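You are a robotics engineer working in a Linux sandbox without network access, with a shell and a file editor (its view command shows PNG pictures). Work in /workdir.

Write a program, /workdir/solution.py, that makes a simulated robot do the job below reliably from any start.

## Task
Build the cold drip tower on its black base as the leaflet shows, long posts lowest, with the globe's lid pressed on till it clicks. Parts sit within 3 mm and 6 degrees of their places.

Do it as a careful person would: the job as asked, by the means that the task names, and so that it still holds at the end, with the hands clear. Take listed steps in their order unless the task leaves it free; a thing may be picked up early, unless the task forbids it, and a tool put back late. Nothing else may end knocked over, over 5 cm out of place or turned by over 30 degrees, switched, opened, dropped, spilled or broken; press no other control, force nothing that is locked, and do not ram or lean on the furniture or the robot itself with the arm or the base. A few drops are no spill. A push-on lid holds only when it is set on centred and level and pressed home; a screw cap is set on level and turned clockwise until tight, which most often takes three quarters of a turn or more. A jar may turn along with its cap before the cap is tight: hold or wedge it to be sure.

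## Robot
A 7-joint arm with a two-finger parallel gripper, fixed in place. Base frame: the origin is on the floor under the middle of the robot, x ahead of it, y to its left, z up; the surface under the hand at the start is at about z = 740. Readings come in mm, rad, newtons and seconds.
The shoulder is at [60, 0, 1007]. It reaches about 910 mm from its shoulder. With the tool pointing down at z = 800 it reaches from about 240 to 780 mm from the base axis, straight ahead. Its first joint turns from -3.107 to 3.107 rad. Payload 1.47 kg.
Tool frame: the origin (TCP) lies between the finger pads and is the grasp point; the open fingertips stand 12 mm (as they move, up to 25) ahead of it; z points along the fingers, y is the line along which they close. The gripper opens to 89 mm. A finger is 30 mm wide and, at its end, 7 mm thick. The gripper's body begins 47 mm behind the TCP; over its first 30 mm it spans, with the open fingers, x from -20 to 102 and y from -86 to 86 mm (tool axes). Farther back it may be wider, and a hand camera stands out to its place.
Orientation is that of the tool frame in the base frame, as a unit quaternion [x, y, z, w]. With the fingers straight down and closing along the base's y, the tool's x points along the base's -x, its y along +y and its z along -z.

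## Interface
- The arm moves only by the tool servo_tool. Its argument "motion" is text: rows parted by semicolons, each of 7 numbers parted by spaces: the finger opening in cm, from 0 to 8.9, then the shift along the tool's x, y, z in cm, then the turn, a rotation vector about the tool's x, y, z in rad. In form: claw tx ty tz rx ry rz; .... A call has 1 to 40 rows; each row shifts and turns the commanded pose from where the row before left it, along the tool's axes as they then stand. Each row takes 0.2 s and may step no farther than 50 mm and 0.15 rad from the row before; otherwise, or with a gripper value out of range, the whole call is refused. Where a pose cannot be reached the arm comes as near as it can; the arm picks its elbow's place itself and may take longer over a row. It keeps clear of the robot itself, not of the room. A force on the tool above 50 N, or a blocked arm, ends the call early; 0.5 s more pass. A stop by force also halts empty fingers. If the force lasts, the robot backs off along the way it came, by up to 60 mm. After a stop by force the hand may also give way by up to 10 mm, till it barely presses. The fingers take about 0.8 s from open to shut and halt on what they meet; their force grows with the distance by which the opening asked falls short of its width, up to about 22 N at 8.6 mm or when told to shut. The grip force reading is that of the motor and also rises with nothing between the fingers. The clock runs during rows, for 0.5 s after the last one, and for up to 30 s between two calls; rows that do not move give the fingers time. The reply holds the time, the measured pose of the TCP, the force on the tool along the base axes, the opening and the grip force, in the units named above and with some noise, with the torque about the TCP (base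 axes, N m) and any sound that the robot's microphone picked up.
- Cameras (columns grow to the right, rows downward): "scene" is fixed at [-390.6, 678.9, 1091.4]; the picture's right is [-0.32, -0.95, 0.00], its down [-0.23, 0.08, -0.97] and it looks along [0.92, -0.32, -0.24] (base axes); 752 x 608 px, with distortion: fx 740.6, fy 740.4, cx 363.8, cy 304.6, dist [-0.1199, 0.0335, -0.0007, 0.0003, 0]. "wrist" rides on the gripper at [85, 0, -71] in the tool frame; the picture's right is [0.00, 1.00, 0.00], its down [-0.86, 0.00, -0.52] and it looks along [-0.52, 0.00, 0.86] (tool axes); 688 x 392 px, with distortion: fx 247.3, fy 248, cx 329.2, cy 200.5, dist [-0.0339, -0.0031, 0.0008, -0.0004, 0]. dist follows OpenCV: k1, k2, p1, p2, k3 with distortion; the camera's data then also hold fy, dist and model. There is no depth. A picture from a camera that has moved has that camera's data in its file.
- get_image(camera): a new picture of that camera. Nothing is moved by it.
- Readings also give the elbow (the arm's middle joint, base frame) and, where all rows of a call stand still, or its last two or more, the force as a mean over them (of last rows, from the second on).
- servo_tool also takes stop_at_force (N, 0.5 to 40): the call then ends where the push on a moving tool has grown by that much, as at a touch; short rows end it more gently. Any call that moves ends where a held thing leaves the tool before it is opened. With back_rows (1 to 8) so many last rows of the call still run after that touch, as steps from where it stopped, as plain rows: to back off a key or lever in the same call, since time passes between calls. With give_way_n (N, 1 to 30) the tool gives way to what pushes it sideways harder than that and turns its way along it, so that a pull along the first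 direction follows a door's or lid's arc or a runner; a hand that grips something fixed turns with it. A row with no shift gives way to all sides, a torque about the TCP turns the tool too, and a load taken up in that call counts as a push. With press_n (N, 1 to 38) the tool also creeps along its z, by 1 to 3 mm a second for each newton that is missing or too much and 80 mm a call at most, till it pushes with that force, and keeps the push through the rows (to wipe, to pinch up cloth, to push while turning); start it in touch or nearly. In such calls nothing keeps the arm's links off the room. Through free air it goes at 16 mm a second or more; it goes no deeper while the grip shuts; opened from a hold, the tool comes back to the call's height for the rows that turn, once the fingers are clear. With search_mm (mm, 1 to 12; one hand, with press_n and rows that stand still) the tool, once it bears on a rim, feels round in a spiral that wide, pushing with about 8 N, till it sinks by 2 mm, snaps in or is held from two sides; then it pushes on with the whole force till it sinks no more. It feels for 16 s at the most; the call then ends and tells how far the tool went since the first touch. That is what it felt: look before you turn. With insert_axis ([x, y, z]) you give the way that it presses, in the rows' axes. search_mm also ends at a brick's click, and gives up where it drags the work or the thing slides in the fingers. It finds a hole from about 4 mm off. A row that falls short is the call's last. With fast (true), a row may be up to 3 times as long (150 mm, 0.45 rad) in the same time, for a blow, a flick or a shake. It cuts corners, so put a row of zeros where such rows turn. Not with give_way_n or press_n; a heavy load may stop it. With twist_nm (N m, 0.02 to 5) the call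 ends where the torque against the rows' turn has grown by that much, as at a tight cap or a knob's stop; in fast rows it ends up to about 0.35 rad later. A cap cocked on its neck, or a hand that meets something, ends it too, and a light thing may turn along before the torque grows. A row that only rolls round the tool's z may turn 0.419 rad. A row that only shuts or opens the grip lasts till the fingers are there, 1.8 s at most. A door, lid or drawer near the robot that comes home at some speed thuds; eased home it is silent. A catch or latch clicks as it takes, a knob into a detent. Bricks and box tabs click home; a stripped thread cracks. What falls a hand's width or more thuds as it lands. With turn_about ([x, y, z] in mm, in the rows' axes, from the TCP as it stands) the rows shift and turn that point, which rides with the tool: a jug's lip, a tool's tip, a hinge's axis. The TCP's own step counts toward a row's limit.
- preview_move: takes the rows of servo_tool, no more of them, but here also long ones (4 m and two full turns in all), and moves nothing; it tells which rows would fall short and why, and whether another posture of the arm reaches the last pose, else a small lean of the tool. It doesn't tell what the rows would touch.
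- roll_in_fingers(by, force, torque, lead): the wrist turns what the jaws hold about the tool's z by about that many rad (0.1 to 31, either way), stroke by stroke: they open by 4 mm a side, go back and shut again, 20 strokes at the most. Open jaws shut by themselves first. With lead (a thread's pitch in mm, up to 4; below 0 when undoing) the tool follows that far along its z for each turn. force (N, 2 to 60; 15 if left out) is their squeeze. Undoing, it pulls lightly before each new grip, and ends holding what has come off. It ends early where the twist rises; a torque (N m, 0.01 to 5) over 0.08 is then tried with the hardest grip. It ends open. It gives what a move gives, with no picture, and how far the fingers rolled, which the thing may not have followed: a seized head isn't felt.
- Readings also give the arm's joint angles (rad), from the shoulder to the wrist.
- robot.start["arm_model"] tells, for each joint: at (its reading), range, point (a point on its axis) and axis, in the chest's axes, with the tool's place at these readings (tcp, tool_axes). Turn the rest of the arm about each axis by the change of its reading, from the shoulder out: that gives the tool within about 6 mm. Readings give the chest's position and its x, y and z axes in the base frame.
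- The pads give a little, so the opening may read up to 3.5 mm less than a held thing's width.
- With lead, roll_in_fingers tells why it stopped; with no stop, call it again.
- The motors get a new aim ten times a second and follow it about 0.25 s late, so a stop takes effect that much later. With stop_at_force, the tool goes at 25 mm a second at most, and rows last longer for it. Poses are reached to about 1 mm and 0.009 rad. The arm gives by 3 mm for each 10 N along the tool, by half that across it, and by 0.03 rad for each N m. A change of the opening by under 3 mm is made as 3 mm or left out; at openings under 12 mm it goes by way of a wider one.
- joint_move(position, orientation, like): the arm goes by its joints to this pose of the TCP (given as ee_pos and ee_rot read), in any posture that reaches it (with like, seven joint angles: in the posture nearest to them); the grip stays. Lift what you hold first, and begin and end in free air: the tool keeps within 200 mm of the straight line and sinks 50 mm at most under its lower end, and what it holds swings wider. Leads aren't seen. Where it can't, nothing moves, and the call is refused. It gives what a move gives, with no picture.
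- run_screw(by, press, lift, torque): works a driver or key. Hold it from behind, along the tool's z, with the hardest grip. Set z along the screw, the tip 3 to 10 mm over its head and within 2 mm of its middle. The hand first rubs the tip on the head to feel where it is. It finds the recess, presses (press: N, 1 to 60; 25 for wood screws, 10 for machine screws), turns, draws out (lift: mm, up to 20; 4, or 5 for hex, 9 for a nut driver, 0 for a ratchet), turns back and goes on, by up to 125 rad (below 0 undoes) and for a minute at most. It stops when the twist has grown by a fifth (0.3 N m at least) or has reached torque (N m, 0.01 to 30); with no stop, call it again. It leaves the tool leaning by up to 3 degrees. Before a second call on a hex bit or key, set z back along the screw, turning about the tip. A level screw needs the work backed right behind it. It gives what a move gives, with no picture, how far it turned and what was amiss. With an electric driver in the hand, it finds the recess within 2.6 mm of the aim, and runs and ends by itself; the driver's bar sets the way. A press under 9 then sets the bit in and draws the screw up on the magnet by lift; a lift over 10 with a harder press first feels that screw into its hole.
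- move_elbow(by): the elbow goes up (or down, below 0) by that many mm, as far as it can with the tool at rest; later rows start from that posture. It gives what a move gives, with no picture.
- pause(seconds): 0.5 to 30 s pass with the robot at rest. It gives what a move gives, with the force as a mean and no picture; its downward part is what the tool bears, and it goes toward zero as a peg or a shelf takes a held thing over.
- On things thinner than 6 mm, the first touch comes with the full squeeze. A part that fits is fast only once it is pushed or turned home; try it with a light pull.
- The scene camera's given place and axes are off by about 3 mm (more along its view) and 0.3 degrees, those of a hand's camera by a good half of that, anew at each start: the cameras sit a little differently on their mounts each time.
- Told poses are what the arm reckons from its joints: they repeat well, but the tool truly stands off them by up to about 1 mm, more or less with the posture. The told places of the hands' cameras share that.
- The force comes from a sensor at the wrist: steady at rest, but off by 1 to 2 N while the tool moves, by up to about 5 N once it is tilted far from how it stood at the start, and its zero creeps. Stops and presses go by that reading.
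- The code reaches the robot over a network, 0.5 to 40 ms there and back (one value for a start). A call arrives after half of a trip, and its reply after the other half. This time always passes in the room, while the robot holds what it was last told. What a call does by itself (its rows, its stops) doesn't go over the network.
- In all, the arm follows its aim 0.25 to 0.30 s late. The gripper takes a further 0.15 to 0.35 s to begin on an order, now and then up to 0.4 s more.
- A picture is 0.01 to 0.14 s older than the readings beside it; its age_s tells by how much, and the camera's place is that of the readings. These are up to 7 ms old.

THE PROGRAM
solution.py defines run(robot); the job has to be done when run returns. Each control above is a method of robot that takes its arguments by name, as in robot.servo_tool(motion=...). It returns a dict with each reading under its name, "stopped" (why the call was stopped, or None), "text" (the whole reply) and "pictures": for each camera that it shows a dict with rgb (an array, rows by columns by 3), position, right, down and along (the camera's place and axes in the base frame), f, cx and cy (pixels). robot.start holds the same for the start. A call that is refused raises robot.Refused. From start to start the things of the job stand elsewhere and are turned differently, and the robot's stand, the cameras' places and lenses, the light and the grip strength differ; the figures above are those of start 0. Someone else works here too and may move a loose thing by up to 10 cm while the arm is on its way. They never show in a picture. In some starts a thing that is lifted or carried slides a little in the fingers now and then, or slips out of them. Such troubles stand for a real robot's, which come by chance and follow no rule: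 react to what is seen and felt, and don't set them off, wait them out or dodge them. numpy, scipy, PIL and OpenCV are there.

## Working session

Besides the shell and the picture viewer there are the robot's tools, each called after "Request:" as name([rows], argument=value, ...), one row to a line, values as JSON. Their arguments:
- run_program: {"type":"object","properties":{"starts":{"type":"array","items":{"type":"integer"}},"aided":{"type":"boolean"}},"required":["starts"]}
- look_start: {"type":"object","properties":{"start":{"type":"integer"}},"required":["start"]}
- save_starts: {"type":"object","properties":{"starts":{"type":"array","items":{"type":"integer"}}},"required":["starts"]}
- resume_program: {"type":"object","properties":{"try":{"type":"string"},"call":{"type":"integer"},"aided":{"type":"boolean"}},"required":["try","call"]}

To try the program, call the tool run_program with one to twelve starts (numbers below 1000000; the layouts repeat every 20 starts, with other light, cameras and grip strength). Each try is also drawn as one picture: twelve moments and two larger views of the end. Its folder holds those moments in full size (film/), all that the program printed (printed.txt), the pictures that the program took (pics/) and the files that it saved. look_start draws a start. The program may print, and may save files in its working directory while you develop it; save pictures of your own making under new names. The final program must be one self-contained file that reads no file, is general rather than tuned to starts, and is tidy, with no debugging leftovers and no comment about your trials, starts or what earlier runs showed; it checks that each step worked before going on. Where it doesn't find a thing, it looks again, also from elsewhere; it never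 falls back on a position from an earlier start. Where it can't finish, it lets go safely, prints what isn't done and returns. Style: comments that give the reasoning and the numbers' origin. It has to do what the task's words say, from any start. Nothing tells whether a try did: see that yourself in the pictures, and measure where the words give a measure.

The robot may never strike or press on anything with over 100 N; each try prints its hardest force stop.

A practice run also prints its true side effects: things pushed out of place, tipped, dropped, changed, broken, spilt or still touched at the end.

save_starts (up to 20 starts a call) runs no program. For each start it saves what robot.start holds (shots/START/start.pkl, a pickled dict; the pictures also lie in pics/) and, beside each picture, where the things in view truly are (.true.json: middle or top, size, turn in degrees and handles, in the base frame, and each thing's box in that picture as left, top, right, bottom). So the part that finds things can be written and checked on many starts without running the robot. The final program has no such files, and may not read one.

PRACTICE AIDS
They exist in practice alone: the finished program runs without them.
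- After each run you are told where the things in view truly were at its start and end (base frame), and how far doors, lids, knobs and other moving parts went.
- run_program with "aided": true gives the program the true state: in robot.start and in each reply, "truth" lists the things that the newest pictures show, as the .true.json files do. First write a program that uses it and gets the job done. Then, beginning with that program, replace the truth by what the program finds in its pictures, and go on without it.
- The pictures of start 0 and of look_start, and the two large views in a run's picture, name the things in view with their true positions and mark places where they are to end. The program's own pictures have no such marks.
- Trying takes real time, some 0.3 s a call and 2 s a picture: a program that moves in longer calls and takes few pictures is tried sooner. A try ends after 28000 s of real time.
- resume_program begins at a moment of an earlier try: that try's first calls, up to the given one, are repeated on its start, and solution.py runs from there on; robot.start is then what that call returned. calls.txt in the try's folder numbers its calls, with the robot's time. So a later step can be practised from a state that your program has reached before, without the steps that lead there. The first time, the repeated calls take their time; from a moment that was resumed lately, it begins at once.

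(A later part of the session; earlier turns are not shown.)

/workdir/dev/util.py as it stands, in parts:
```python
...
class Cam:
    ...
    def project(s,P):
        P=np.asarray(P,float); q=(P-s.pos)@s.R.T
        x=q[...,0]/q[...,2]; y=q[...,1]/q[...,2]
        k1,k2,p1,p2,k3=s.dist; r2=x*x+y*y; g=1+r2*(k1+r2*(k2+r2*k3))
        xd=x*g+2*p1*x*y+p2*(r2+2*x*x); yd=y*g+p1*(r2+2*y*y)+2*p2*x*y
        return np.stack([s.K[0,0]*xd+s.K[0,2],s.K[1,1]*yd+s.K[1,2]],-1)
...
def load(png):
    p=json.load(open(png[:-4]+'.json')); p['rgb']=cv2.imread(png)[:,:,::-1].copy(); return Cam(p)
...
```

```bash
cd /workdir; ls; ls dev runs; cat dev/util.py; cat dev/lib0.py; cat dev/lib1.py
```

```text
dev
pics
runs
shots
solution.py
start0
dev:
aided0.py
lib0.py
lib1.py
util.py

runs:
002_start5
003_start5
004_start5
005_start5
006_start5
007_start5
008_start5
009_start17
010_start100
010_start101
010_start102
010_start103
010_start104
010_start105
010_start106
010_start107
010_start108
010_start109
011_start110
011_start111
011_start112
011_start113
011_start114
011_start115
011_start116
011_start117
011_start118
011_start119
import numpy as np, cv2, json, pickle, glob, os
from scipy.spatial.transform import Rotation as Rot
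class Cam:
    def __init__(s,p):
        s.rgb=p.get('rgb'); s.pos=np.array(p['position'],float)
        R=np.array([p['right'],p['down'],p['along']],float)
        u,_,vt=np.linalg.svd(R); s.R=u@vt
        s.K=np.array([[p['f'],0,p['cx']],[0,p.get('fy',p['f']),p['cy']],[0,0,1.]])
        s.dist=np.array(p.get('dist',[0]*5),float)
    def project(s,P):
        P=np.asarray(P,float); q=(P-s.pos)@s.R.T
        x=q[...,0]/q[...,2]; y=q[...,1]/q[...,2]
        k1,k2,p1,p2,k3=s.dist; r2=x*x+y*y; g=1+r2*(k1+r2*(k2+r2*k3))
        xd=x*g+2*p1*x*y+p2*(r2+2*x*x); yd=y*g+p1*(r2+2*y*y)+2*p2*x*y
        return np.stack([s.K[0,0]*xd+s.K[0,2],s.K[1,1]*yd+s.K[1,2]],-1)
    def ray(s,uv):
        uv=np.asarray(uv,float); sh=uv.shape[:-1]
        n=cv2.undistortPointsIter(uv.reshape(-1,1,2),s.K,s.dist,None,None,(3,30,1e-9)).reshape(-1,2)
        d=np.c_[n,np.ones(len(n))]@s.R
        d/=np.linalg.norm(d,axis=1,keepdims=True)
        return d.reshape(sh+(3,))
    def onz(s,uv,z):
        d=s.ray(uv); t=(z-s.pos[2])/d[...,2]
        return s.pos+d*t[...,None]
def load(png):
    p=json.load(open(png[:-4]+'.json')); p['rgb']=cv2.imread(png)[:,:,::-1].copy(); return Cam(p)
def tri(cams,uvs):
    A=np.zeros((3,3)); b=np.zeros(3)
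    for c,uv in zip(cams,uvs):
        d=c.ray(np.array(uv,float)); M=np.eye(3)-np.outer(d,d); A+=M; b+=M@c.pos
    return np.linalg.solve(A,b)
def truth(s):
    T={}
    for c in ('scene','wrist'):
        for t in json.load(open(f'/workdir/shots/{s}/pics/000_{c}.true.json'))['things']:
            T[(t['name'],tuple(t['centre']))]=t
    return list(T.values())
CAMT=np.array([85,0,-71.])
def toolpose(w):
    Rc=np.array([[0,1,0],[-0.8572,0,-0.515],[-0.515,0,0.8572]])
    R=w.R.T@Rc; return w.pos-R@CAMT,R
def rect(cam,P,ax,rr,zz,sc=6,grid=True):
    v=cam.pos-P; e=np.cross(ax,v); e/=np.linalg.norm(e)
    r=np.arange(-rr,rr,1/sc); z=np.arange(zz[1],zz[0],-1/sc)
    X=P+r[None,:,None]*e+z[:,None,None]*ax
    uv=cam.project(X).astype(np.float32)
    im=cv2.remap(cam.rgb,uv[...,0],uv[...,1],cv2.INTER_CUBIC)[:,:,::-1].copy()
    if grid:
        for g in range(-200,200,10):
            for h in range(-200,200,10):
                cv2.circle(im,(int((g+rr)*sc),int((zz[1]-h)*sc)),1,(0,0,255) if g and h else (255,0,0),-1)
            cv2.putText(im,str(g),(0,int((zz[1]-g)*sc)+4),0,0.4,(0,0,255),1)
    return im
import numpy as np, cv2, pickle
from scipy.spatial.transform import Rotation as Rot
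def down(yaw):
    c,s=np.cos(yaw),np.sin(yaw)
    return np.array([[c,s,0],[s,-c,0],[0,0,-1.]])
def rv(v): return Rot.from_rotvec(v).as_matrix()
class Arm:
    def __init__(s,robot):
        s.r=robot; s.take(robot.start); s.grip=min(8.9,robot.start['width']/10+0.02)
    def take(s,r):
        s.last=r; s.p=np.array(r['ee_pos'],float); s.R=Rot.from_quat(r['ee_rot']).as_matrix(); return r
    def rows(s,ways,step=40,ang=0.14,hold=0):
        p,R=s.p,s.R; out=[]
        for P,Q in ways:
            P=np.array(P,float); w=Rot.from_matrix(R.T@Q).as_rotvec()
            n=max(1,int(np.ceil(max(np.linalg.norm(P-p)/step,np.linalg.norm(w)/ang))))
            d=(P-p)/n
            for i in range(n):
                out.append([s.grip,*(R.T@d/10),*(w/n)]); R=R@rv(w/n)
            p=P
        out+=[[s.grip,0,0,0,0,0,0]]*hold
        return out
    def send(s,rows,**k):
        for i in range(0,len(rows),40):
            r=s.take(s.r.servo_tool(motion='; '.join(' '.join('%.5f'%x for x in q) for q in rows[i:i+40]),**k))
            if r['stopped']: print('STOP',r['stopped']); break
        return r
    def go(s,P,Q=None,step=40,hold=0,**k):
        return s.send(s.rows([(P,s.R if Q is None else Q)],step,hold=hold),**k)
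    def jm(s,P,Q,like=None):
        k={} if like is None else dict(like=list(like))
        return s.take(s.r.joint_move(position=[float(x) for x in P],orientation=[float(x) for x in Rot.from_matrix(Q).as_quat()],**k))
    def pic(s,c='wrist'): return s.r.get_image(camera=c)
CAM=np.array([85,0,-71.])
import numpy as np, cv2, pickle
from scipy.spatial.transform import Rotation as Rot
UP=np.array([0,0,1.]); DOWN=np.diag([1.,-1,-1]); CAM=np.array([85,0,-71.]); SH=np.array([60,0,1007.])
def rv(v): return Rot.from_rotvec(v).as_matrix()
def rz(a): return rv([0,0,a])
def wrap(a): return (a+np.pi)%(2*np.pi)-np.pi
def tool(yaw,pitch=0): return rz(yaw)@rv([0,-pitch,0])@DOWN
def polar(P,R):
    az=np.arctan2(P[1],P[0]-SH[0]); M=rz(-az)@R@DOWN
    a=M[:,2]; k=np.cross(UP,a); s=np.linalg.norm(k); sw=k/max(s,1e-9)*np.arctan2(s,a[2])
    T=rv(-sw)@M
    return np.array([np.hypot(P[0]-SH[0],P[1]),az,P[2],sw[0],sw[1],np.arctan2(T[1,0],T[0,0])])
def unpolar(q):
    return np.array([SH[0]+q[0]*np.cos(q[1]),q[0]*np.sin(q[1]),q[2]]), rz(q[1])@rv([q[3],q[4],0])@rz(q[5])@DOWN
class Arm:
    def __init__(s,robot):
        s.r=robot; s.take(robot.start); s.grip=min(8.9,robot.start['width']/10+0.02)
    def take(s,r):
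        s.last=r; s.p=np.array(r['ee_pos'],float); s.R=Rot.from_quat(r['ee_rot']).as_matrix(); return r
    def rows(s,ways,step=45,ang=0.14,hold=0):
        p,R=s.p,s.R; out=[]
        for P,Q in ways:
            P=np.array(P,float); w=Rot.from_matrix(R.T@Q).as_rotvec()
            n=max(1,int(np.ceil(max(np.linalg.norm(P-p)/step,np.linalg.norm(w)/ang))))
            d=(P-p)/n
            for i in range(n):
                out.append([s.grip,*(R.T@d/10),*(w/n)]); R=R@rv(w/n)
            p=P
        out+=[[s.grip,0,0,0,0,0,0]]*hold
        return out
    def send(s,rows,**k):
        for i in range(0,len(rows),40):
            r=s.take(s.r.servo_tool(motion='; '.join(' '.join('%.5f'%x for x in q) for q in rows[i:i+40]),**k))
            if r['stopped'] and not k: print('STOP',r['stopped'])
            if r['stopped']: break
        return r
    def go(s,P,Q=None,step=45,hold=0,**k):
        return s.send(s.rows([(P,s.R if Q is None else Q)],step,hold=hold),**k)
    def swing(s,P,Q,hold=0):
        a=polar(s.p,s.R); b=polar(P,Q)
        j7=s.last['joint angles'][6]
        a[5]=-j7+wrap(a[5]+j7)
        d=np.abs(b-a); n=int(np.ceil(max(np.hypot(np.hypot(d[0],d[2]),d[1]*max(a[0],b[0]))/42,(np.linalg.norm(d[3:])+d[1])/0.135,1)))
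        return s.send(s.rows([unpolar(a+(b-a)*t) for t in np.arange(1,n+1)/n],step=49,ang=0.149,hold=hold))
    def pic(s,c='wrist'): return s.r.get_image(camera=c)
def things(r):
    t=r['truth']; return t['things'] if isinstance(t,dict) else t
```

```bash
cd /workdir; cat dev/aided0.py; cat solution.py | tail -80; cat shots/0/pics/*wrist.true.json | head -c 3000
```

```text
import numpy as np, cv2, pickle
from scipy.spatial.transform import Rotation as Rot
def down(yaw):
    c,s=np.cos(yaw),np.sin(yaw)
    return np.array([[c,s,0],[s,-c,0],[0,0,-1.]])
def rv(v): return Rot.from_rotvec(v).as_matrix()
class Arm:
    def __init__(s,robot):
        s.r=robot; s.take(robot.start); s.grip=min(8.9,robot.start['width']/10+0.02)
    def take(s,r):
        s.last=r; s.p=np.array(r['ee_pos'],float); s.R=Rot.from_quat(r['ee_rot']).as_matrix(); return r
    def rows(s,ways,step=40,ang=0.14,hold=0):
        p,R=s.p,s.R; out=[]
        for P,Q in ways:
            P=np.array(P,float); w=Rot.from_matrix(R.T@Q).as_rotvec()
            n=max(1,int(np.ceil(max(np.linalg.norm(P-p)/step,np.linalg.norm(w)/ang))))
            d=(P-p)/n
            for i in range(n):
                out.append([s.grip,*(R.T@d/10),*(w/n)]); R=R@rv(w/n)
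            p=P
        out+=[[s.grip,0,0,0,0,0,0]]*hold
        return out
    def send(s,rows,**k):
        for i in range(0,len(rows),40):
            r=s.take(s.r.servo_tool(motion='; '.join(' '.join('%.5f'%x for x in q) for q in rows[i:i+40]),**k))
            if r['stopped']: print('STOP',r['stopped']); break
        return r
    def go(s,P,Q=None,step=40,hold=0,**k):
        return s.send(s.rows([(P,s.R if Q is None else Q)],step,hold=hold),**k)
    def jm(s,P,Q,like=None):
        k={} if like is None else dict(like=list(like))
        return s.take(s.r.joint_move(position=[float(x) for x in P],orientation=[float(x) for x in Rot.from_matrix(Q).as_quat()],**k))
    def pic(s,c='wrist'): return s.r.get_image(camera=c)
CAM=np.array([85,0,-71.])
def grip(a,w,n=1):
    a.grip=w/10; r=a.send([[a.grip,0,0,0,0,0,0]]*n); return r
def show(r,tag): print('  ',tag,r['ee_pos'],r['wrist_force'],r['width'],r['finger_force'],r['stopped'],[ (k,r[k]) for k in r if k not in KEYS])
KEYS=['stopped', 'text', 'clock', 'ee_pos', 'ee_rot', 'wrist_force', 'ft_torque', 'width', 'finger_force', 'joint angles', 'elbow', "joints allow a turn about the tool's z of", 'chest position', 'chest axes', 'pictures','truth','mean force']
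def things(a):
    t=a.pic('scene')['truth']
    return t['things'] if isinstance(t,dict) else t
def where(a,name,near):
    l=[t for t in things(a) if t['name']==name]
    return min(l,key=lambda t:np.hypot(t['centre'][0]-near[0],t['centre'][1]-near[1]))
def fine(a,P,Q):
    for i in range(2):
        a.go(P,Q,hold=2)
        if np.linalg.norm(a.p-P)<0.4: break
def run(robot):
    a=Arm(robot)
    r=a.go([450,-200,1050],down(np.pi))
    r=a.jm([450,0,1050],down(0),like=[0,0,0,1.8,0,1.3,0])
    sc=robot.start['pictures']['scene']
    az=np.arctan2(sc['along'][1],sc['along'][0])+np.pi
    S=np.array([330,520,1100.])
    a.go([400,300,1100],down(0.6))
    a.go(S,down(az-np.pi/2),hold=2); a.pic('scene'); a.pic()
    a.go(S+[0,0,-120],down(az-np.pi/2),hold=2); a.pic('scene'); a.pic()
    a.go([400,300,1100],down(0.6))
    B=np.array([565,12,0.]); pins=[B+56*np.array([np.cos(t),np.sin(t),0]) for t in np.radians([108,-12,-132])]
    def job(name,near,zg,w,yaw,dst,zp,yaw2,off=0,showit=False,H=1000,over=25,press=False,wopen=None):
        print(name)
        a.grip=w/10
        a.go([a.p[0],a.p[1],H]); a.go([near[0],near[1],H],down(yaw))
        t=where(a,name,near)
        P=np.array([*t['centre'][:2],zg])+down(yaw)[:,1]*off
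        fine(a,P+[0,0,30],down(yaw)); r=a.go(P,down(yaw),stop_at_force=5,step=10,hold=2); show(r,'down')
        r=grip(a,0,3); show(r,'grip')
        a.go(a.p+[0,0,60],step=15); a.go([P[0],P[1],H]); show(a.take(robot.pause(seconds=0.5)),'up')
        if showit:
            a.go([400,200,1100],down(0.5)); a.go(S,down(az),hold=2); a.pic('scene'); a.pic()
            a.go(S,Rot.from_euler('z',az).as_matrix()@rv([0,-0.6,0])@down(0),hold=2); a.pic('scene'); a.pic()
            a.go(S,down(az)); a.go([400,200,1100],down(0.5))
        Q=down(yaw2); D=np.array([dst[0],dst[1],zp])+Q[:,1]*off
        a.go([D[0],D[1],max(H,zp+over)],Q); fine(a,D+[0,0,over],Q); a.pic()
        r=a.go(D-[0,0,6],Q,stop_at_force=5,step=3); show(r,'touch'); print('   left',a.p-D)
        if a.p[2]-D[2]>2.5 or press:
            r=a.send([[a.grip,0,0,0,0,0,0]]*2,press_n=25 if press else 8,search_mm=4); show(r,'search'); print('   left',a.p-D); print(r['text'])
        a.pic()
        r=grip(a,wopen or w,2); show(r,'open'); a.go(a.p+[0,0,40],step=10); a.pic()
        print('   ->',where(a,name,dst))
    job('small carafe',(425,-195),820,70,0,B,836,0)
    for x,p in zip((416,476,536),pins): job('long post',(x,455),850,34,0.0,p,856,float(np.arctan2(p[1]-B[1],p[0]-B[0])+np.pi/2)%np.pi-np.pi/2+0 if 0 else [1.885,-0.2,0.84][int((x-416)/60)],H=1020)
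    job('tower plate',(433,224),764,70,np.radians(15-90+120),B,764+113,np.radians(108-90),off=43.9,showit=True)
    job('grounds cylinder',(387,-297),815,75,0,B,815+101,0,over=35,H=1020)
    job('filter disc',(415,-44),788,20,-1.57,B,788+127,0,showit=True,over=60,H=1020,wopen=18)
    job('drip spreader',(605,-395),765,75,0,B,765+169,0,H=1020)
    for x,p in zip((416,476,536),pins): job('short post',(x,395),825,34,0.0,p,825+115,[1.885,-0.2,0.84][int((x-416)/60)],H=1050)
    job('tower plate',(667,252),764,70,np.radians(51-90),B,764+196,np.radians(108-90),off=43.9,H=1050)
    job('water globe',(550,209),842,70,0,B,842+191,0,H=1100,over=30)
    job('globe lid',(367,40),765,70,0,B,765+281,0,showit=True,H=1100,press=True)
    job('drip valve rod',(500,-305),850,34,0,B,850+211,0,H=1170,over=95)
    a.go([400,200,1170]); a.pic('scene')
import numpy as np, cv2, pickle
from scipy.spatial.transform import Rotation as Rot
UP=np.array([0,0,1.]); DOWN=np.diag([1.,-1,-1]); CAM=np.array([85,0,-71.]); SH=np.array([60,0,1007.])
def rv(v): return Rot.from_rotvec(v).as_matrix()
def rz(a): return rv([0,0,a])
def wrap(a): return (a+np.pi)%(2*np.pi)-np.pi
def tool(yaw,pitch=0): return rz(yaw)@rv([0,-pitch,0])@DOWN
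def polar(P,R):
    az=np.arctan2(P[1],P[0]-SH[0]); M=rz(-az)@R@DOWN
    a=M[:,2]; k=np.cross(UP,a); s=np.linalg.norm(k); sw=k/max(s,1e-9)*np.arctan2(s,a[2])
    T=rv(-sw)@M
    return np.array([np.hypot(P[0]-SH[0],P[1]),az,P[2],sw[0],sw[1],np.arctan2(T[1,0],T[0,0])])
def unpolar(q):
    return np.array([SH[0]+q[0]*np.cos(q[1]),q[0]*np.sin(q[1]),q[2]]), rz(q[1])@rv([q[3],q[4],0])@rz(q[5])@DOWN
class Arm:
    def __init__(s,robot):
        s.r=robot; s.take(robot.start); s.grip=min(8.9,robot.start['width']/10+0.02)
    def take(s,r):
        s.last=r; s.p=np.array(r['ee_pos'],float); s.R=Rot.from_quat(r['ee_rot']).as_matrix(); return r
    def rows(s,ways,step=45,ang=0.14,hold=0):
        p,R=s.p,s.R; out=[]
        for P,Q in ways:
            P=np.array(P,float); w=Rot.from_matrix(R.T@Q).as_rotvec()
            n=max(1,int(np.ceil(max(np.linalg.norm(P-p)/step,np.linalg.norm(w)/ang))))
            d=(P-p)/n
            for i in range(n):
                out.append([s.grip,*(R.T@d/10),*(w/n)]); R=R@rv(w/n)
            p=P
        out+=[[s.grip,0,0,0,0,0,0]]*hold
        return out
    def send(s,rows,**k):
        for i in range(0,len(rows),40):
            r=s.take(s.r.servo_tool(motion='; '.join(' '.join('%.5f'%x for x in q) for q in rows[i:i+40]),**k))
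            if r['stopped'] and not k: print('STOP',r['stopped'])
            if r['stopped']: break
        return r
    def go(s,P,Q=None,step=45,hold=0,**k):
        return s.send(s.rows([(P,s.R if Q is None else Q)],step,hold=hold),**k)
    def swing(s,P,Q,hold=0):
        a=polar(s.p,s.R); b=polar(P,Q)
        j7=s.last['joint angles'][6]
        a[5]=-j7+wrap(a[5]+j7)
        d=np.abs(b-a); n=int(np.ceil(max(np.hypot(np.hypot(d[0],d[2]),d[1]*max(a[0],b[0]))/42,(np.linalg.norm(d[3:])+d[1])/0.135,1)))
        return s.send(s.rows([unpolar(a+(b-a)*t) for t in np.arange(1,n+1)/n],step=49,ang=0.149,hold=hold))
    def pic(s,c='wrist'): return s.r.get_image(camera=c)
def things(r):
    t=r['truth']; return t['things'] if isinstance(t,dict) else t
def run(robot):
    a=Arm(robot); T=things(robot.start)
    a.go([a.p[0],a.p[1],1100]); a.pic()
    base=[t for t in T if t['name']=='tower base'][0]['centre']; b=np.arctan2(base[1],base[0]-60)
    log=[]
    def shot(tag):
        r=a.pic(); log.append((tag,{k:v for k,v in r['pictures']['wrist'].items() if k!='rgb'},a.last['ee_pos'],a.last['ee_rot'],a.last['joint angles'],things(r)))
    for az in b+np.radians([-28,0,28]):
        a.swing(*unpolar([420,az,1090,0,-0.4,0]),hold=1); shot('wide')
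    for az in b+np.radians([36,18,0,-18,-36]):
        a.swing(*unpolar([590,az,1060,0,-0.55,0]),hold=1); shot('far')
    seen=0
    for name in ('tower base','small carafe','grounds cylinder','water globe','filter disc','drip spreader','globe lid','drip valve rod','tower plate'):
        P=np.array([t for t in T if t['name']==name][0]['centre'],float)
        az=np.arctan2(P[1],P[0]-60); r=np.hypot(P[0]-60,P[1])
        for side in (-1,1):
            rc=min(r-20,690)
            C=np.array([60,0,0])+rz(az)@[rc,side*90,0]; C[2]=1000
            d=P-C; d/=np.linalg.norm(d)
            al=rv(rz(az)@[0,0.2,0])@d   # the part a little above the middle of the picture
            rt=rz(az)@[0,-1,0]; rt-=al*(rt@al); rt/=np.linalg.norm(rt)
            Rc=np.array([[0,1,0],[-0.8572,0,-0.515],[-0.515,0,0.8572]])
            Q=np.array([rt,np.cross(al,rt),al]).T@Rc; Q=Rot.from_matrix(Q).as_matrix()
            a.swing(C-Q@CAM,Q,hold=1); shot(name)
    pickle.dump(log,open('log.pkl','wb'))
{"time_s": 0.0, "things": [{"name": "tower base", "centre": [493.0, 339.0, 754.0], "size": [160.0, 160.0, 28.0], "yaw": 66.0, "tilt": 0, "foot_top_z": [740.0, 768.0], "box": [429, 70, 535, 174]}, {"name": "small carafe", "centre": [784.0, 105.0, 777.0], "size": [67.0, 67.0, 74.0], "yaw": -47.0, "tilt": 0, "foot_top_z": [740.0, 814.0], "box": [319, 246, 351, 291]}, {"name": "long post", "centre": [114.0, 545.0, 809.0], "size": [18.0, 18.0, 119.0], "yaw": -45.0, "tilt": 0, "foot_top_z": [750.0, 869.0]}, {"name": "long post", "centre": [156.0, 588.0, 809.0], "size": [18.0, 18.0, 119.0], "yaw": -45.0, "tilt": 0, "foot_top_z": [750.0, 869.0]}, {"name": "long post", "centre": [199.0, 630.0, 809.0], "size": [18.0, 18.0, 119.0], "yaw": -45.0, "tilt": 0, "foot_top_z": [750.0, 869.0]}, {"name": "tower plate",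 "centre": [223.0, 389.0, 746.0], "size": [142.0, 142.0, 12.0], "yaw": 11.0, "tilt": 0, "foot_top_z": [740.0, 752.0], "box": [521, -53, 607, -16]}, {"name": "short post", "centre": [156.0, 503.0, 791.0], "size": [18.0, 18.0, 82.0], "yaw": -45.0, "tilt": 0, "foot_top_z": [750.0, 831.0]}, {"name": "short post", "centre": [199.0, 545.0, 791.0], "size": [18.0, 18.0, 82.0], "yaw": -45.0, "tilt": 0, "foot_top_z": [750.0, 831.0]}, {"name": "short post", "centre": [241.0, 588.0, 791.0], "size": [18.0, 18.0, 82.0], "yaw": -45.0, "tilt": 0, "foot_top_z": [750.0, 831.0]}, {"name": "tower plate", "centre": [381.0, 544.0, 746.0], "size": [142.0, 142.0, 12.0], "yaw": -108.0, "tilt": 0, "foot_top_z": [740.0, 752.0], "box": [573, -9, 682, 111]}, {"name": "grounds cylinder", "centre": [314.0, 227.0, 777.0], "size": [54.0, 54.0, 74.0], "yaw": -146.0, "tilt": 0, "foot_top_z": [740.0, 814.0], "box": [417, -60, 486, 10]}, {"name": "filter disc", "centre": [678.0, 7.0, 757.0], "size": [46.0, 46.0, 35.0], "yaw": 58.0, "tilt": 0, "foot_top_z": [740.0, 775.0], "box": [274, 208, 298, 231]}, {"name": "drip spreader", "centre": [716.0, 277.0, 748.0], "size": [55.0, 55.0, 16.0], "yaw": -22.0, "tilt": 0, "foot_top_z": [740.0, 756.0], "box": [405, 224, 434, 248]}, {"name": "water globe", "centre": [672.0, 167.0, 788.0], "size": [74.0, 76.0, 96.0], "yaw": -107.0, "tilt": 0, "foot_top_z": [740.0, 836.0], "box": [348, 208, 390, 258]}, {"name": "drip valve rod", "centre": [711.0, 67.0, 794.0], "size": [18.0, 18.0, 96.0], "yaw": -45.0, "tilt": 1, "foot_top_z": [746.0, 842.0], "box": [309, 244, 319, 271]}, {"name": "globe lid", "centre": [572.0, 18.0, 749.0], "size": [51.0, 51.0, 18.0], "yaw": 157.0, "tilt": 0, "foot_top_z": [740.0, 758.0], "box": [271, 156, 301, 186]}]}
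```

View /workdir/start0/pics/000_scene.png

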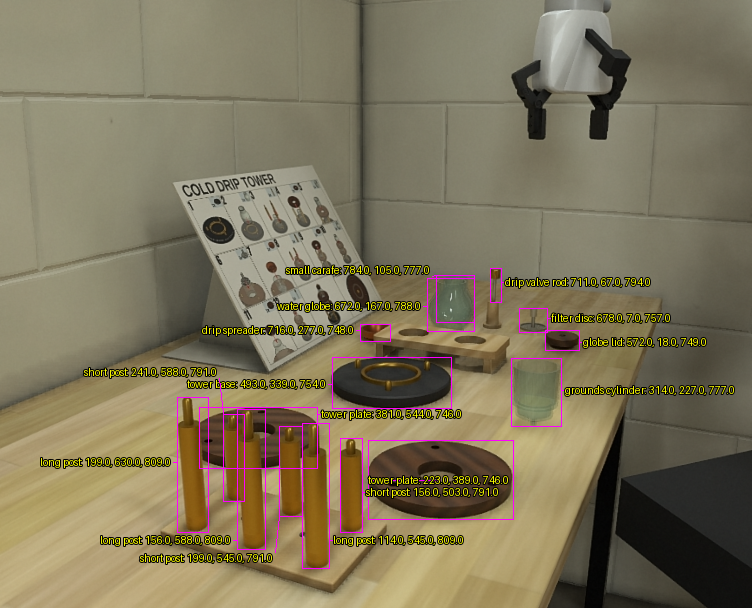

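```bash
cd /workdir; ls runs/010_start100 runs/010_start100/pics | head -90; cat > dev/mont.py <<'E'
import cv2,sys,numpy as np
def mont(ims,cols,out,sc=1):
    ims=[cv2.imread(i) if isinstance(i,str) else i for i in ims]
    h=max(i.shape[0] for i in ims); w=max(i.shape[1] for i in ims)
    rows=(len(ims)+cols-1)//cols
    M=np.zeros((rows*h,cols*w,3),np.uint8)
    for k,i in enumerate(ims):
        M[k//cols*h:k//cols*h+i.shape[0],k%cols*w:k%cols*w+i.shape[1]]=i if i.ndim==3 else i[...,None]
    if sc!=1: M=cv2.resize(M,None,fx=sc,fy=sc,interpolation=cv2.INTER_AREA if sc<1 else cv2.INTER_CUBIC)
    cv2.imwrite(out,M)
if __name__=='__main__': mont(sys.argv[3:],int(sys.argv[2]),sys.argv[1])
E
mkdir -p /tmp/v; python3 dev/mont.py /tmp/v/a.png 2 $(ls runs/010_start100/pics/*wrist.png | sed -n 3,10p)
```

```text
runs/010_start100:
calls.txt
film
film.png
log.pkl
pics
printed.txt
solution.py

runs/010_start100/pics:
000_scene.json
000_scene.png
000_wrist.json
000_wrist.png
002_wrist.json
002_wrist.png
005_wrist.json
005_wrist.png
007_wrist.json
007_wrist.png
009_wrist.json
009_wrist.png
012_wrist.json
012_wrist.png
014_wrist.json
014_wrist.png
016_wrist.json
016_wrist.png
019_wrist.json
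019_wrist.png
021_wrist.json
021_wrist.png
023_wrist.json
023_wrist.png
026_wrist.json
026_wrist.png
028_wrist.json
028_wrist.png
031_wrist.json
031_wrist.png
033_wrist.json
033_wrist.png
036_wrist.json
036_wrist.png
038_wrist.json
038_wrist.png
041_wrist.json
041_wrist.png
043_wrist.json
043_wrist.png
045_wrist.json
045_wrist.png
048_wrist.json
048_wrist.png
050_wrist.json
050_wrist.png
053_wrist.json
053_wrist.png
055_wrist.json
055_wrist.png
057_wrist.json
057_wrist.png
060_wrist.json
060_wrist.png
062_wrist.json
062_wrist.png
065_wrist.json
065_wrist.png
```

View /tmp/v/a.png

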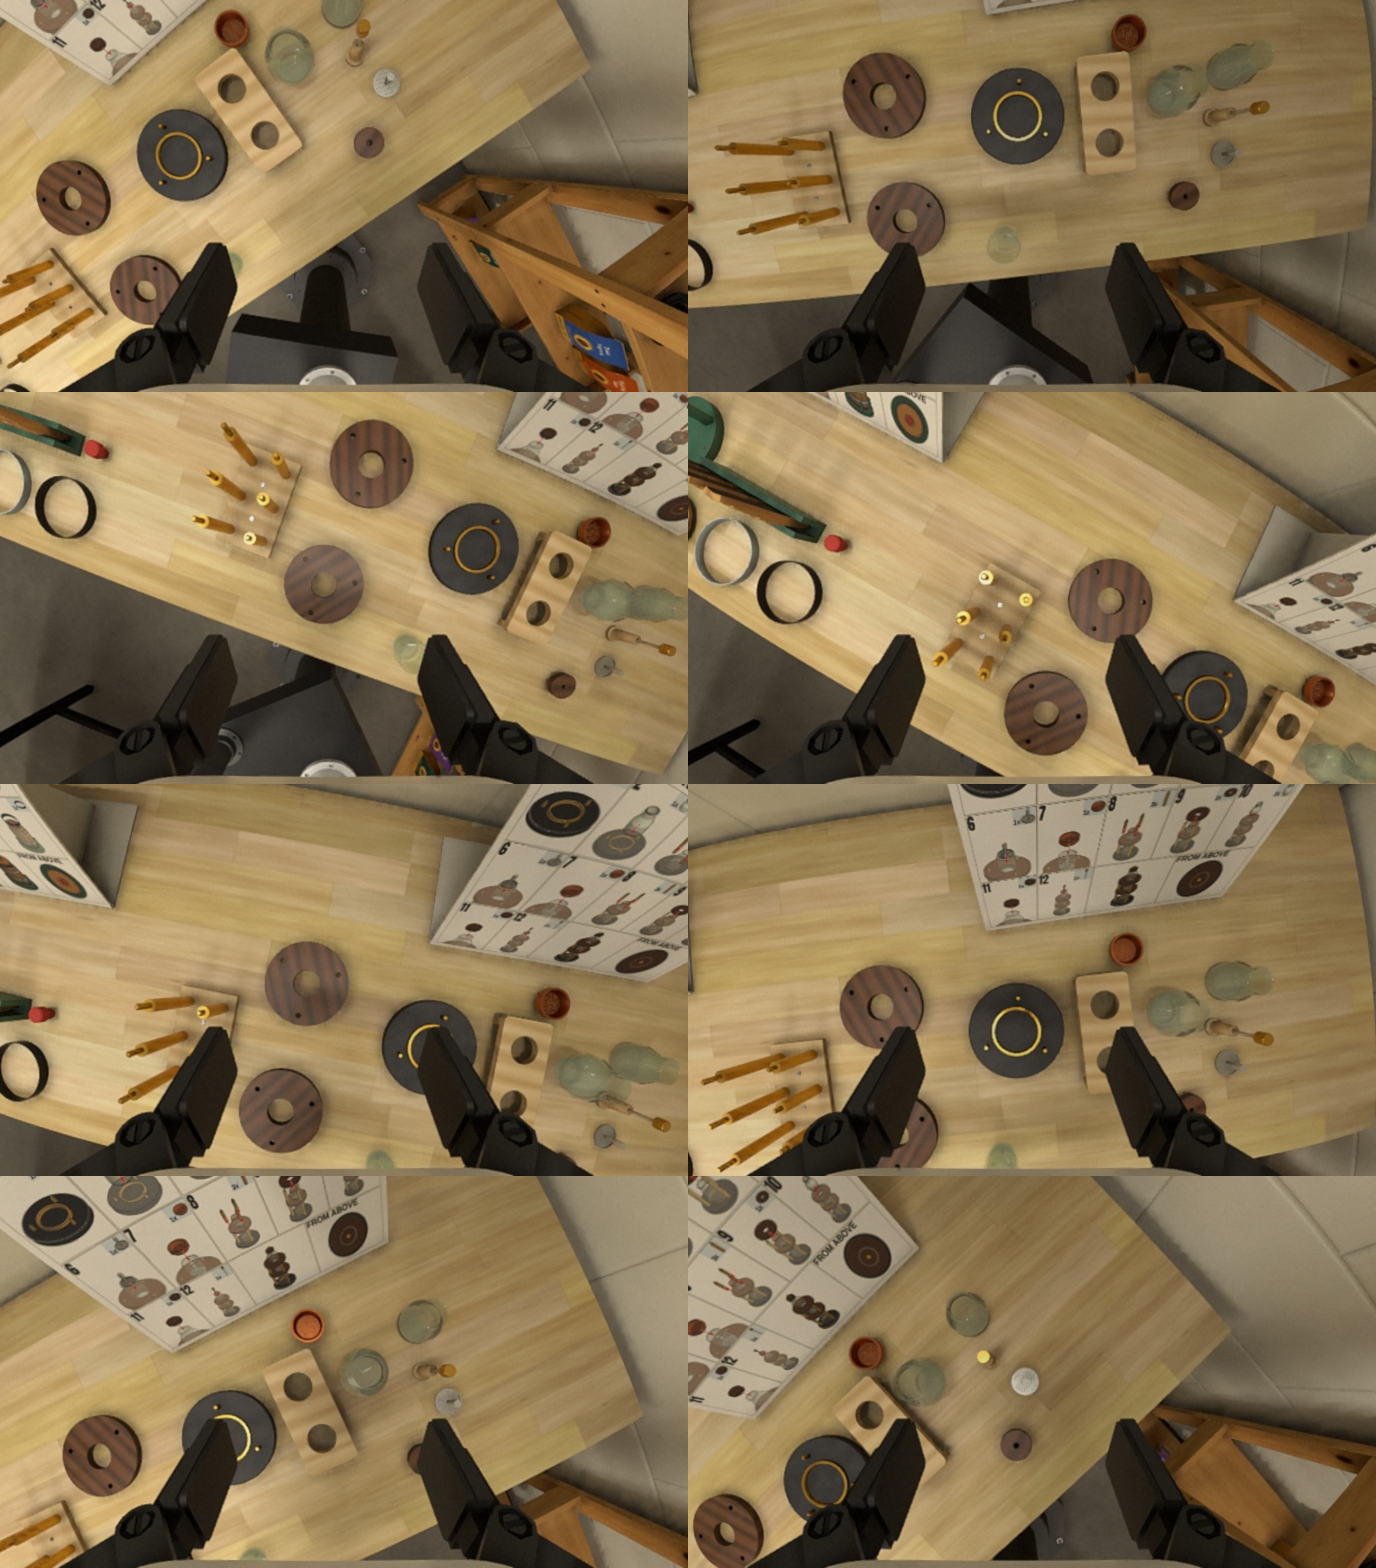

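```bash
cd /workdir; python3 - <<'E'
import sys; sys.path.insert(0,'dev')
from mont import *; import glob
ims=[]
for d in sorted(glob.glob('runs/01[01]_start*')):
    f=sorted(glob.glob(d+'/pics/*wrist.png'))[3]
    im=cv2.imread(f)[0:300,20:640].copy(); cv2.putText(im,d[-3:],(5,20),0,0.7,(0,0,255),2); ims.append(im)
mont(ims,3,'/tmp/v/a.png',0.85)
E
```

```text
(no output)
```

View /tmp/v/a.png

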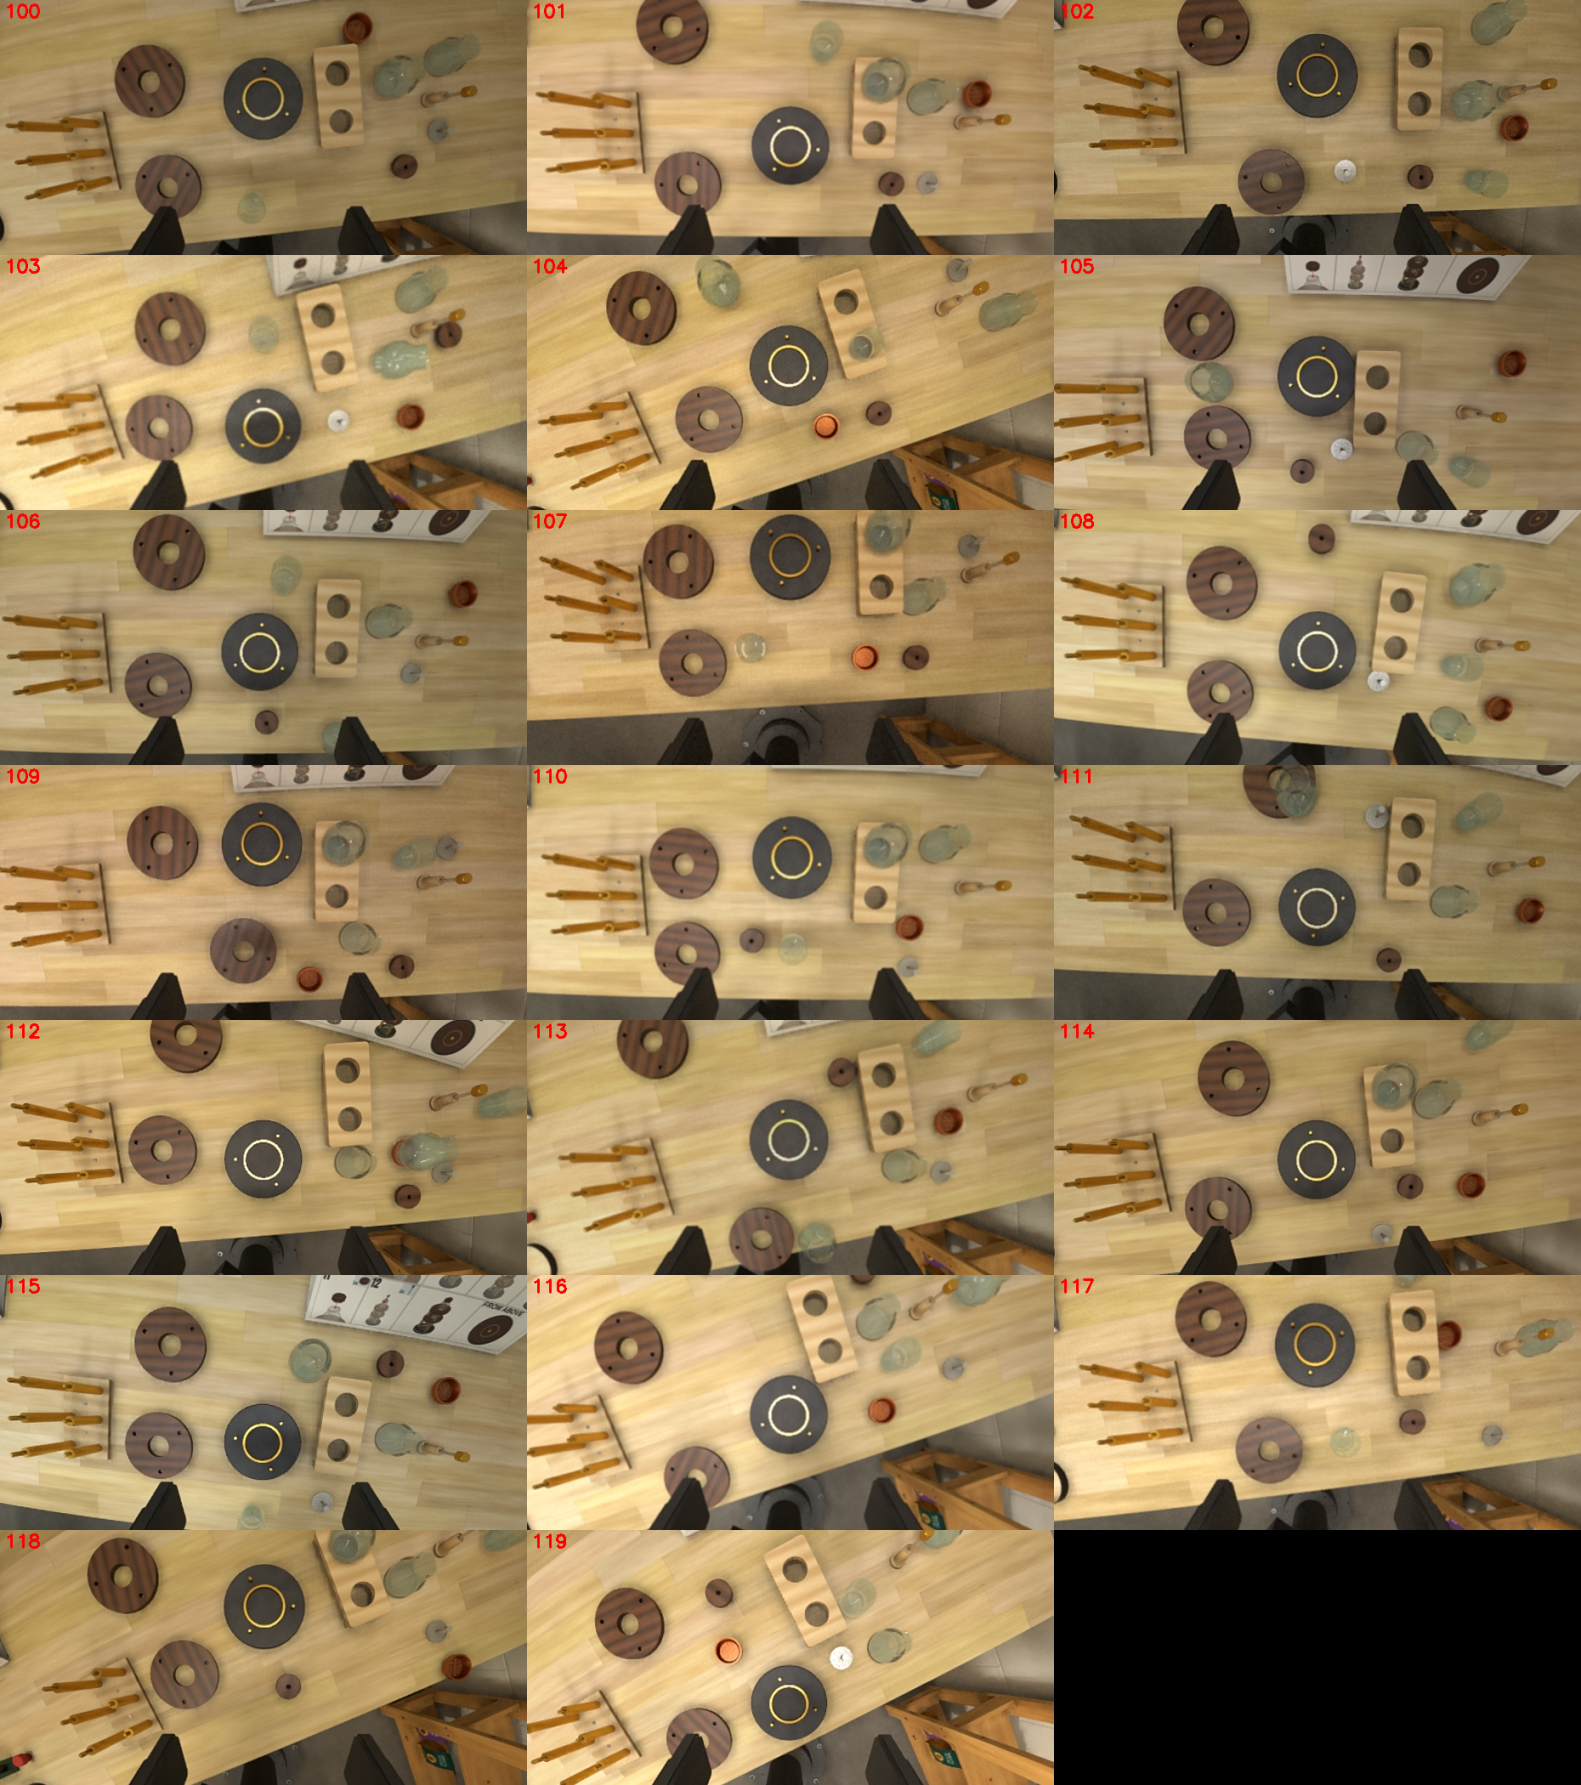

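```bash
cd /workdir; cat > dev/data.py <<'E'
import pickle,glob,cv2,json,numpy as np
def runs(): return [d for d in sorted(glob.glob('/workdir/runs/01[01]_start*')) if glob.glob(d+'/log.pkl')]
def shots(d):
    log=pickle.load(open(d+'/log.pkl','rb')); fs=sorted(glob.glob(d+'/pics/*wrist.png'))[2:]
    out=[]
    for f,(tag,cam,p,q,j,T) in zip(fs,log):
        cam=dict(cam); cam['rgb']=cv2.imread(f)[:,:,::-1].copy()
        out.append(dict(tag=tag,pic=cam,ee_pos=p,ee_rot=q,joints=j,truth=T,file=f))
    return out
def alltruth(S):
    T={}
    for s in S:
        for t in s['truth']:
            k=[k for k in T if k[0]==t['name'] and np.hypot(k[1]-t['centre'][0],k[2]-t['centre'][1])<(5 if t['name'] in('long post','short post','tower plate') else 1e9)]
            if not k: T[(t['name'],*t['centre'])]=t
    return list(T.values())
E
cat > /tmp/c.py <<'E'
import sys; sys.path.insert(0,'/workdir/dev')
from data import *; from util import Cam
import matplotlib; matplotlib.use('Agg'); import matplotlib.pyplot as plt
rng=np.random.default_rng(0)
D={}
def ring(c,r0,r1,z,n=40):
    a=rng.uniform(0,7,n); r=rng.uniform(r0,r1,n); return np.c_[c[0]+r*np.cos(a),c[1]+r*np.sin(a),np.broadcast_to(z,n)]
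for d in runs():
    for s in shots(d):
        c=Cam(s['pic']); im=cv2.GaussianBlur(c.rgb.astype(np.float32),(0,0),0.8); L=np.log(im+4)
        top=L[:235].reshape(-1,3); a=top[:,0]-top[:,1]; b=top[:,1]-top[:,2]
        m=(a>0.03)&(a<0.35)&(b>0.25)&(b<0.9)&(top[:,1]>np.log(70)); ref=np.median(top[m],0)
        L=L-ref
        def add(n,P):
            uv=c.project(P); ok=(uv[:,0]>2)&(uv[:,0]<685)&(uv[:,1]>2)&(uv[:,1]<235); uv=uv[ok].round().astype(int)
            D.setdefault(n,[]).append(L[uv[:,1],uv[:,0]])
        for t in s['truth']:
            n=t['name']; C=t['centre']; f,tp=t['foot_top_z']
            if t['tilt']>3: continue
            if n=='tower base': add('base',ring(C,63,75,756)); add('wood',ring(C,88,100,740))
            if n=='tower plate': add('plate',ring(C,28,66,tp))
            if n=='globe lid': add('lid',ring(C,10,22,tp))
            if n=='drip spreader': add('spreader',ring(C,0,22,tp-4))
            if n=='filter disc': add('disc',ring(C,8,20,f+4))
            if 'post' in n: add('post',ring(C,0,4,rng.uniform(f+10,tp-25,40))[:10])
            if n=='drip valve rod': add('knob',ring(C,0,4,tp-7))
            if n in('small carafe','water globe','grounds cylinder'): add(n,ring(C,0,17,rng.uniform(f+20,tp-10,40)))
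fig,ax=plt.subplots(4,5,figsize=(20,14))
for k,n in enumerate(D):
    X=np.concatenate(D[n]); F=np.c_[X[:,0]-X[:,1],X[:,1]-X[:,2],X[:,1]]
    print(n,len(X),np.percentile(F,[5,50,95],axis=0).T.round(2).tolist())
    if k<10:
        ax.flat[k].hist2d(F[:,0],F[:,1],80,[[-.4,1.1],[-.8,1.6]],norm='log'); ax.flat[k].set_title(n); ax.flat[k].grid()
        ax.flat[k+10].hist2d(F[:,0],F[:,2],80,[[-.4,1.1],[-2.2,.8]],norm='log'); ax.flat[k+10].set_title(n); ax.flat[k+10].grid()
plt.tight_layout(); plt.savefig('/tmp/v/a.png',dpi=75)
E
python3 /tmp/c.py
```

```text
Traceback (most recent call last):
  File "/tmp/c.py", line 3, in <module>
    import matplotlib; matplotlib.use('Agg'); import matplotlib.pyplot as plt
    ^^^^^^^^^^^^^^^^^
ModuleNotFoundError: No module named 'matplotlib'
```

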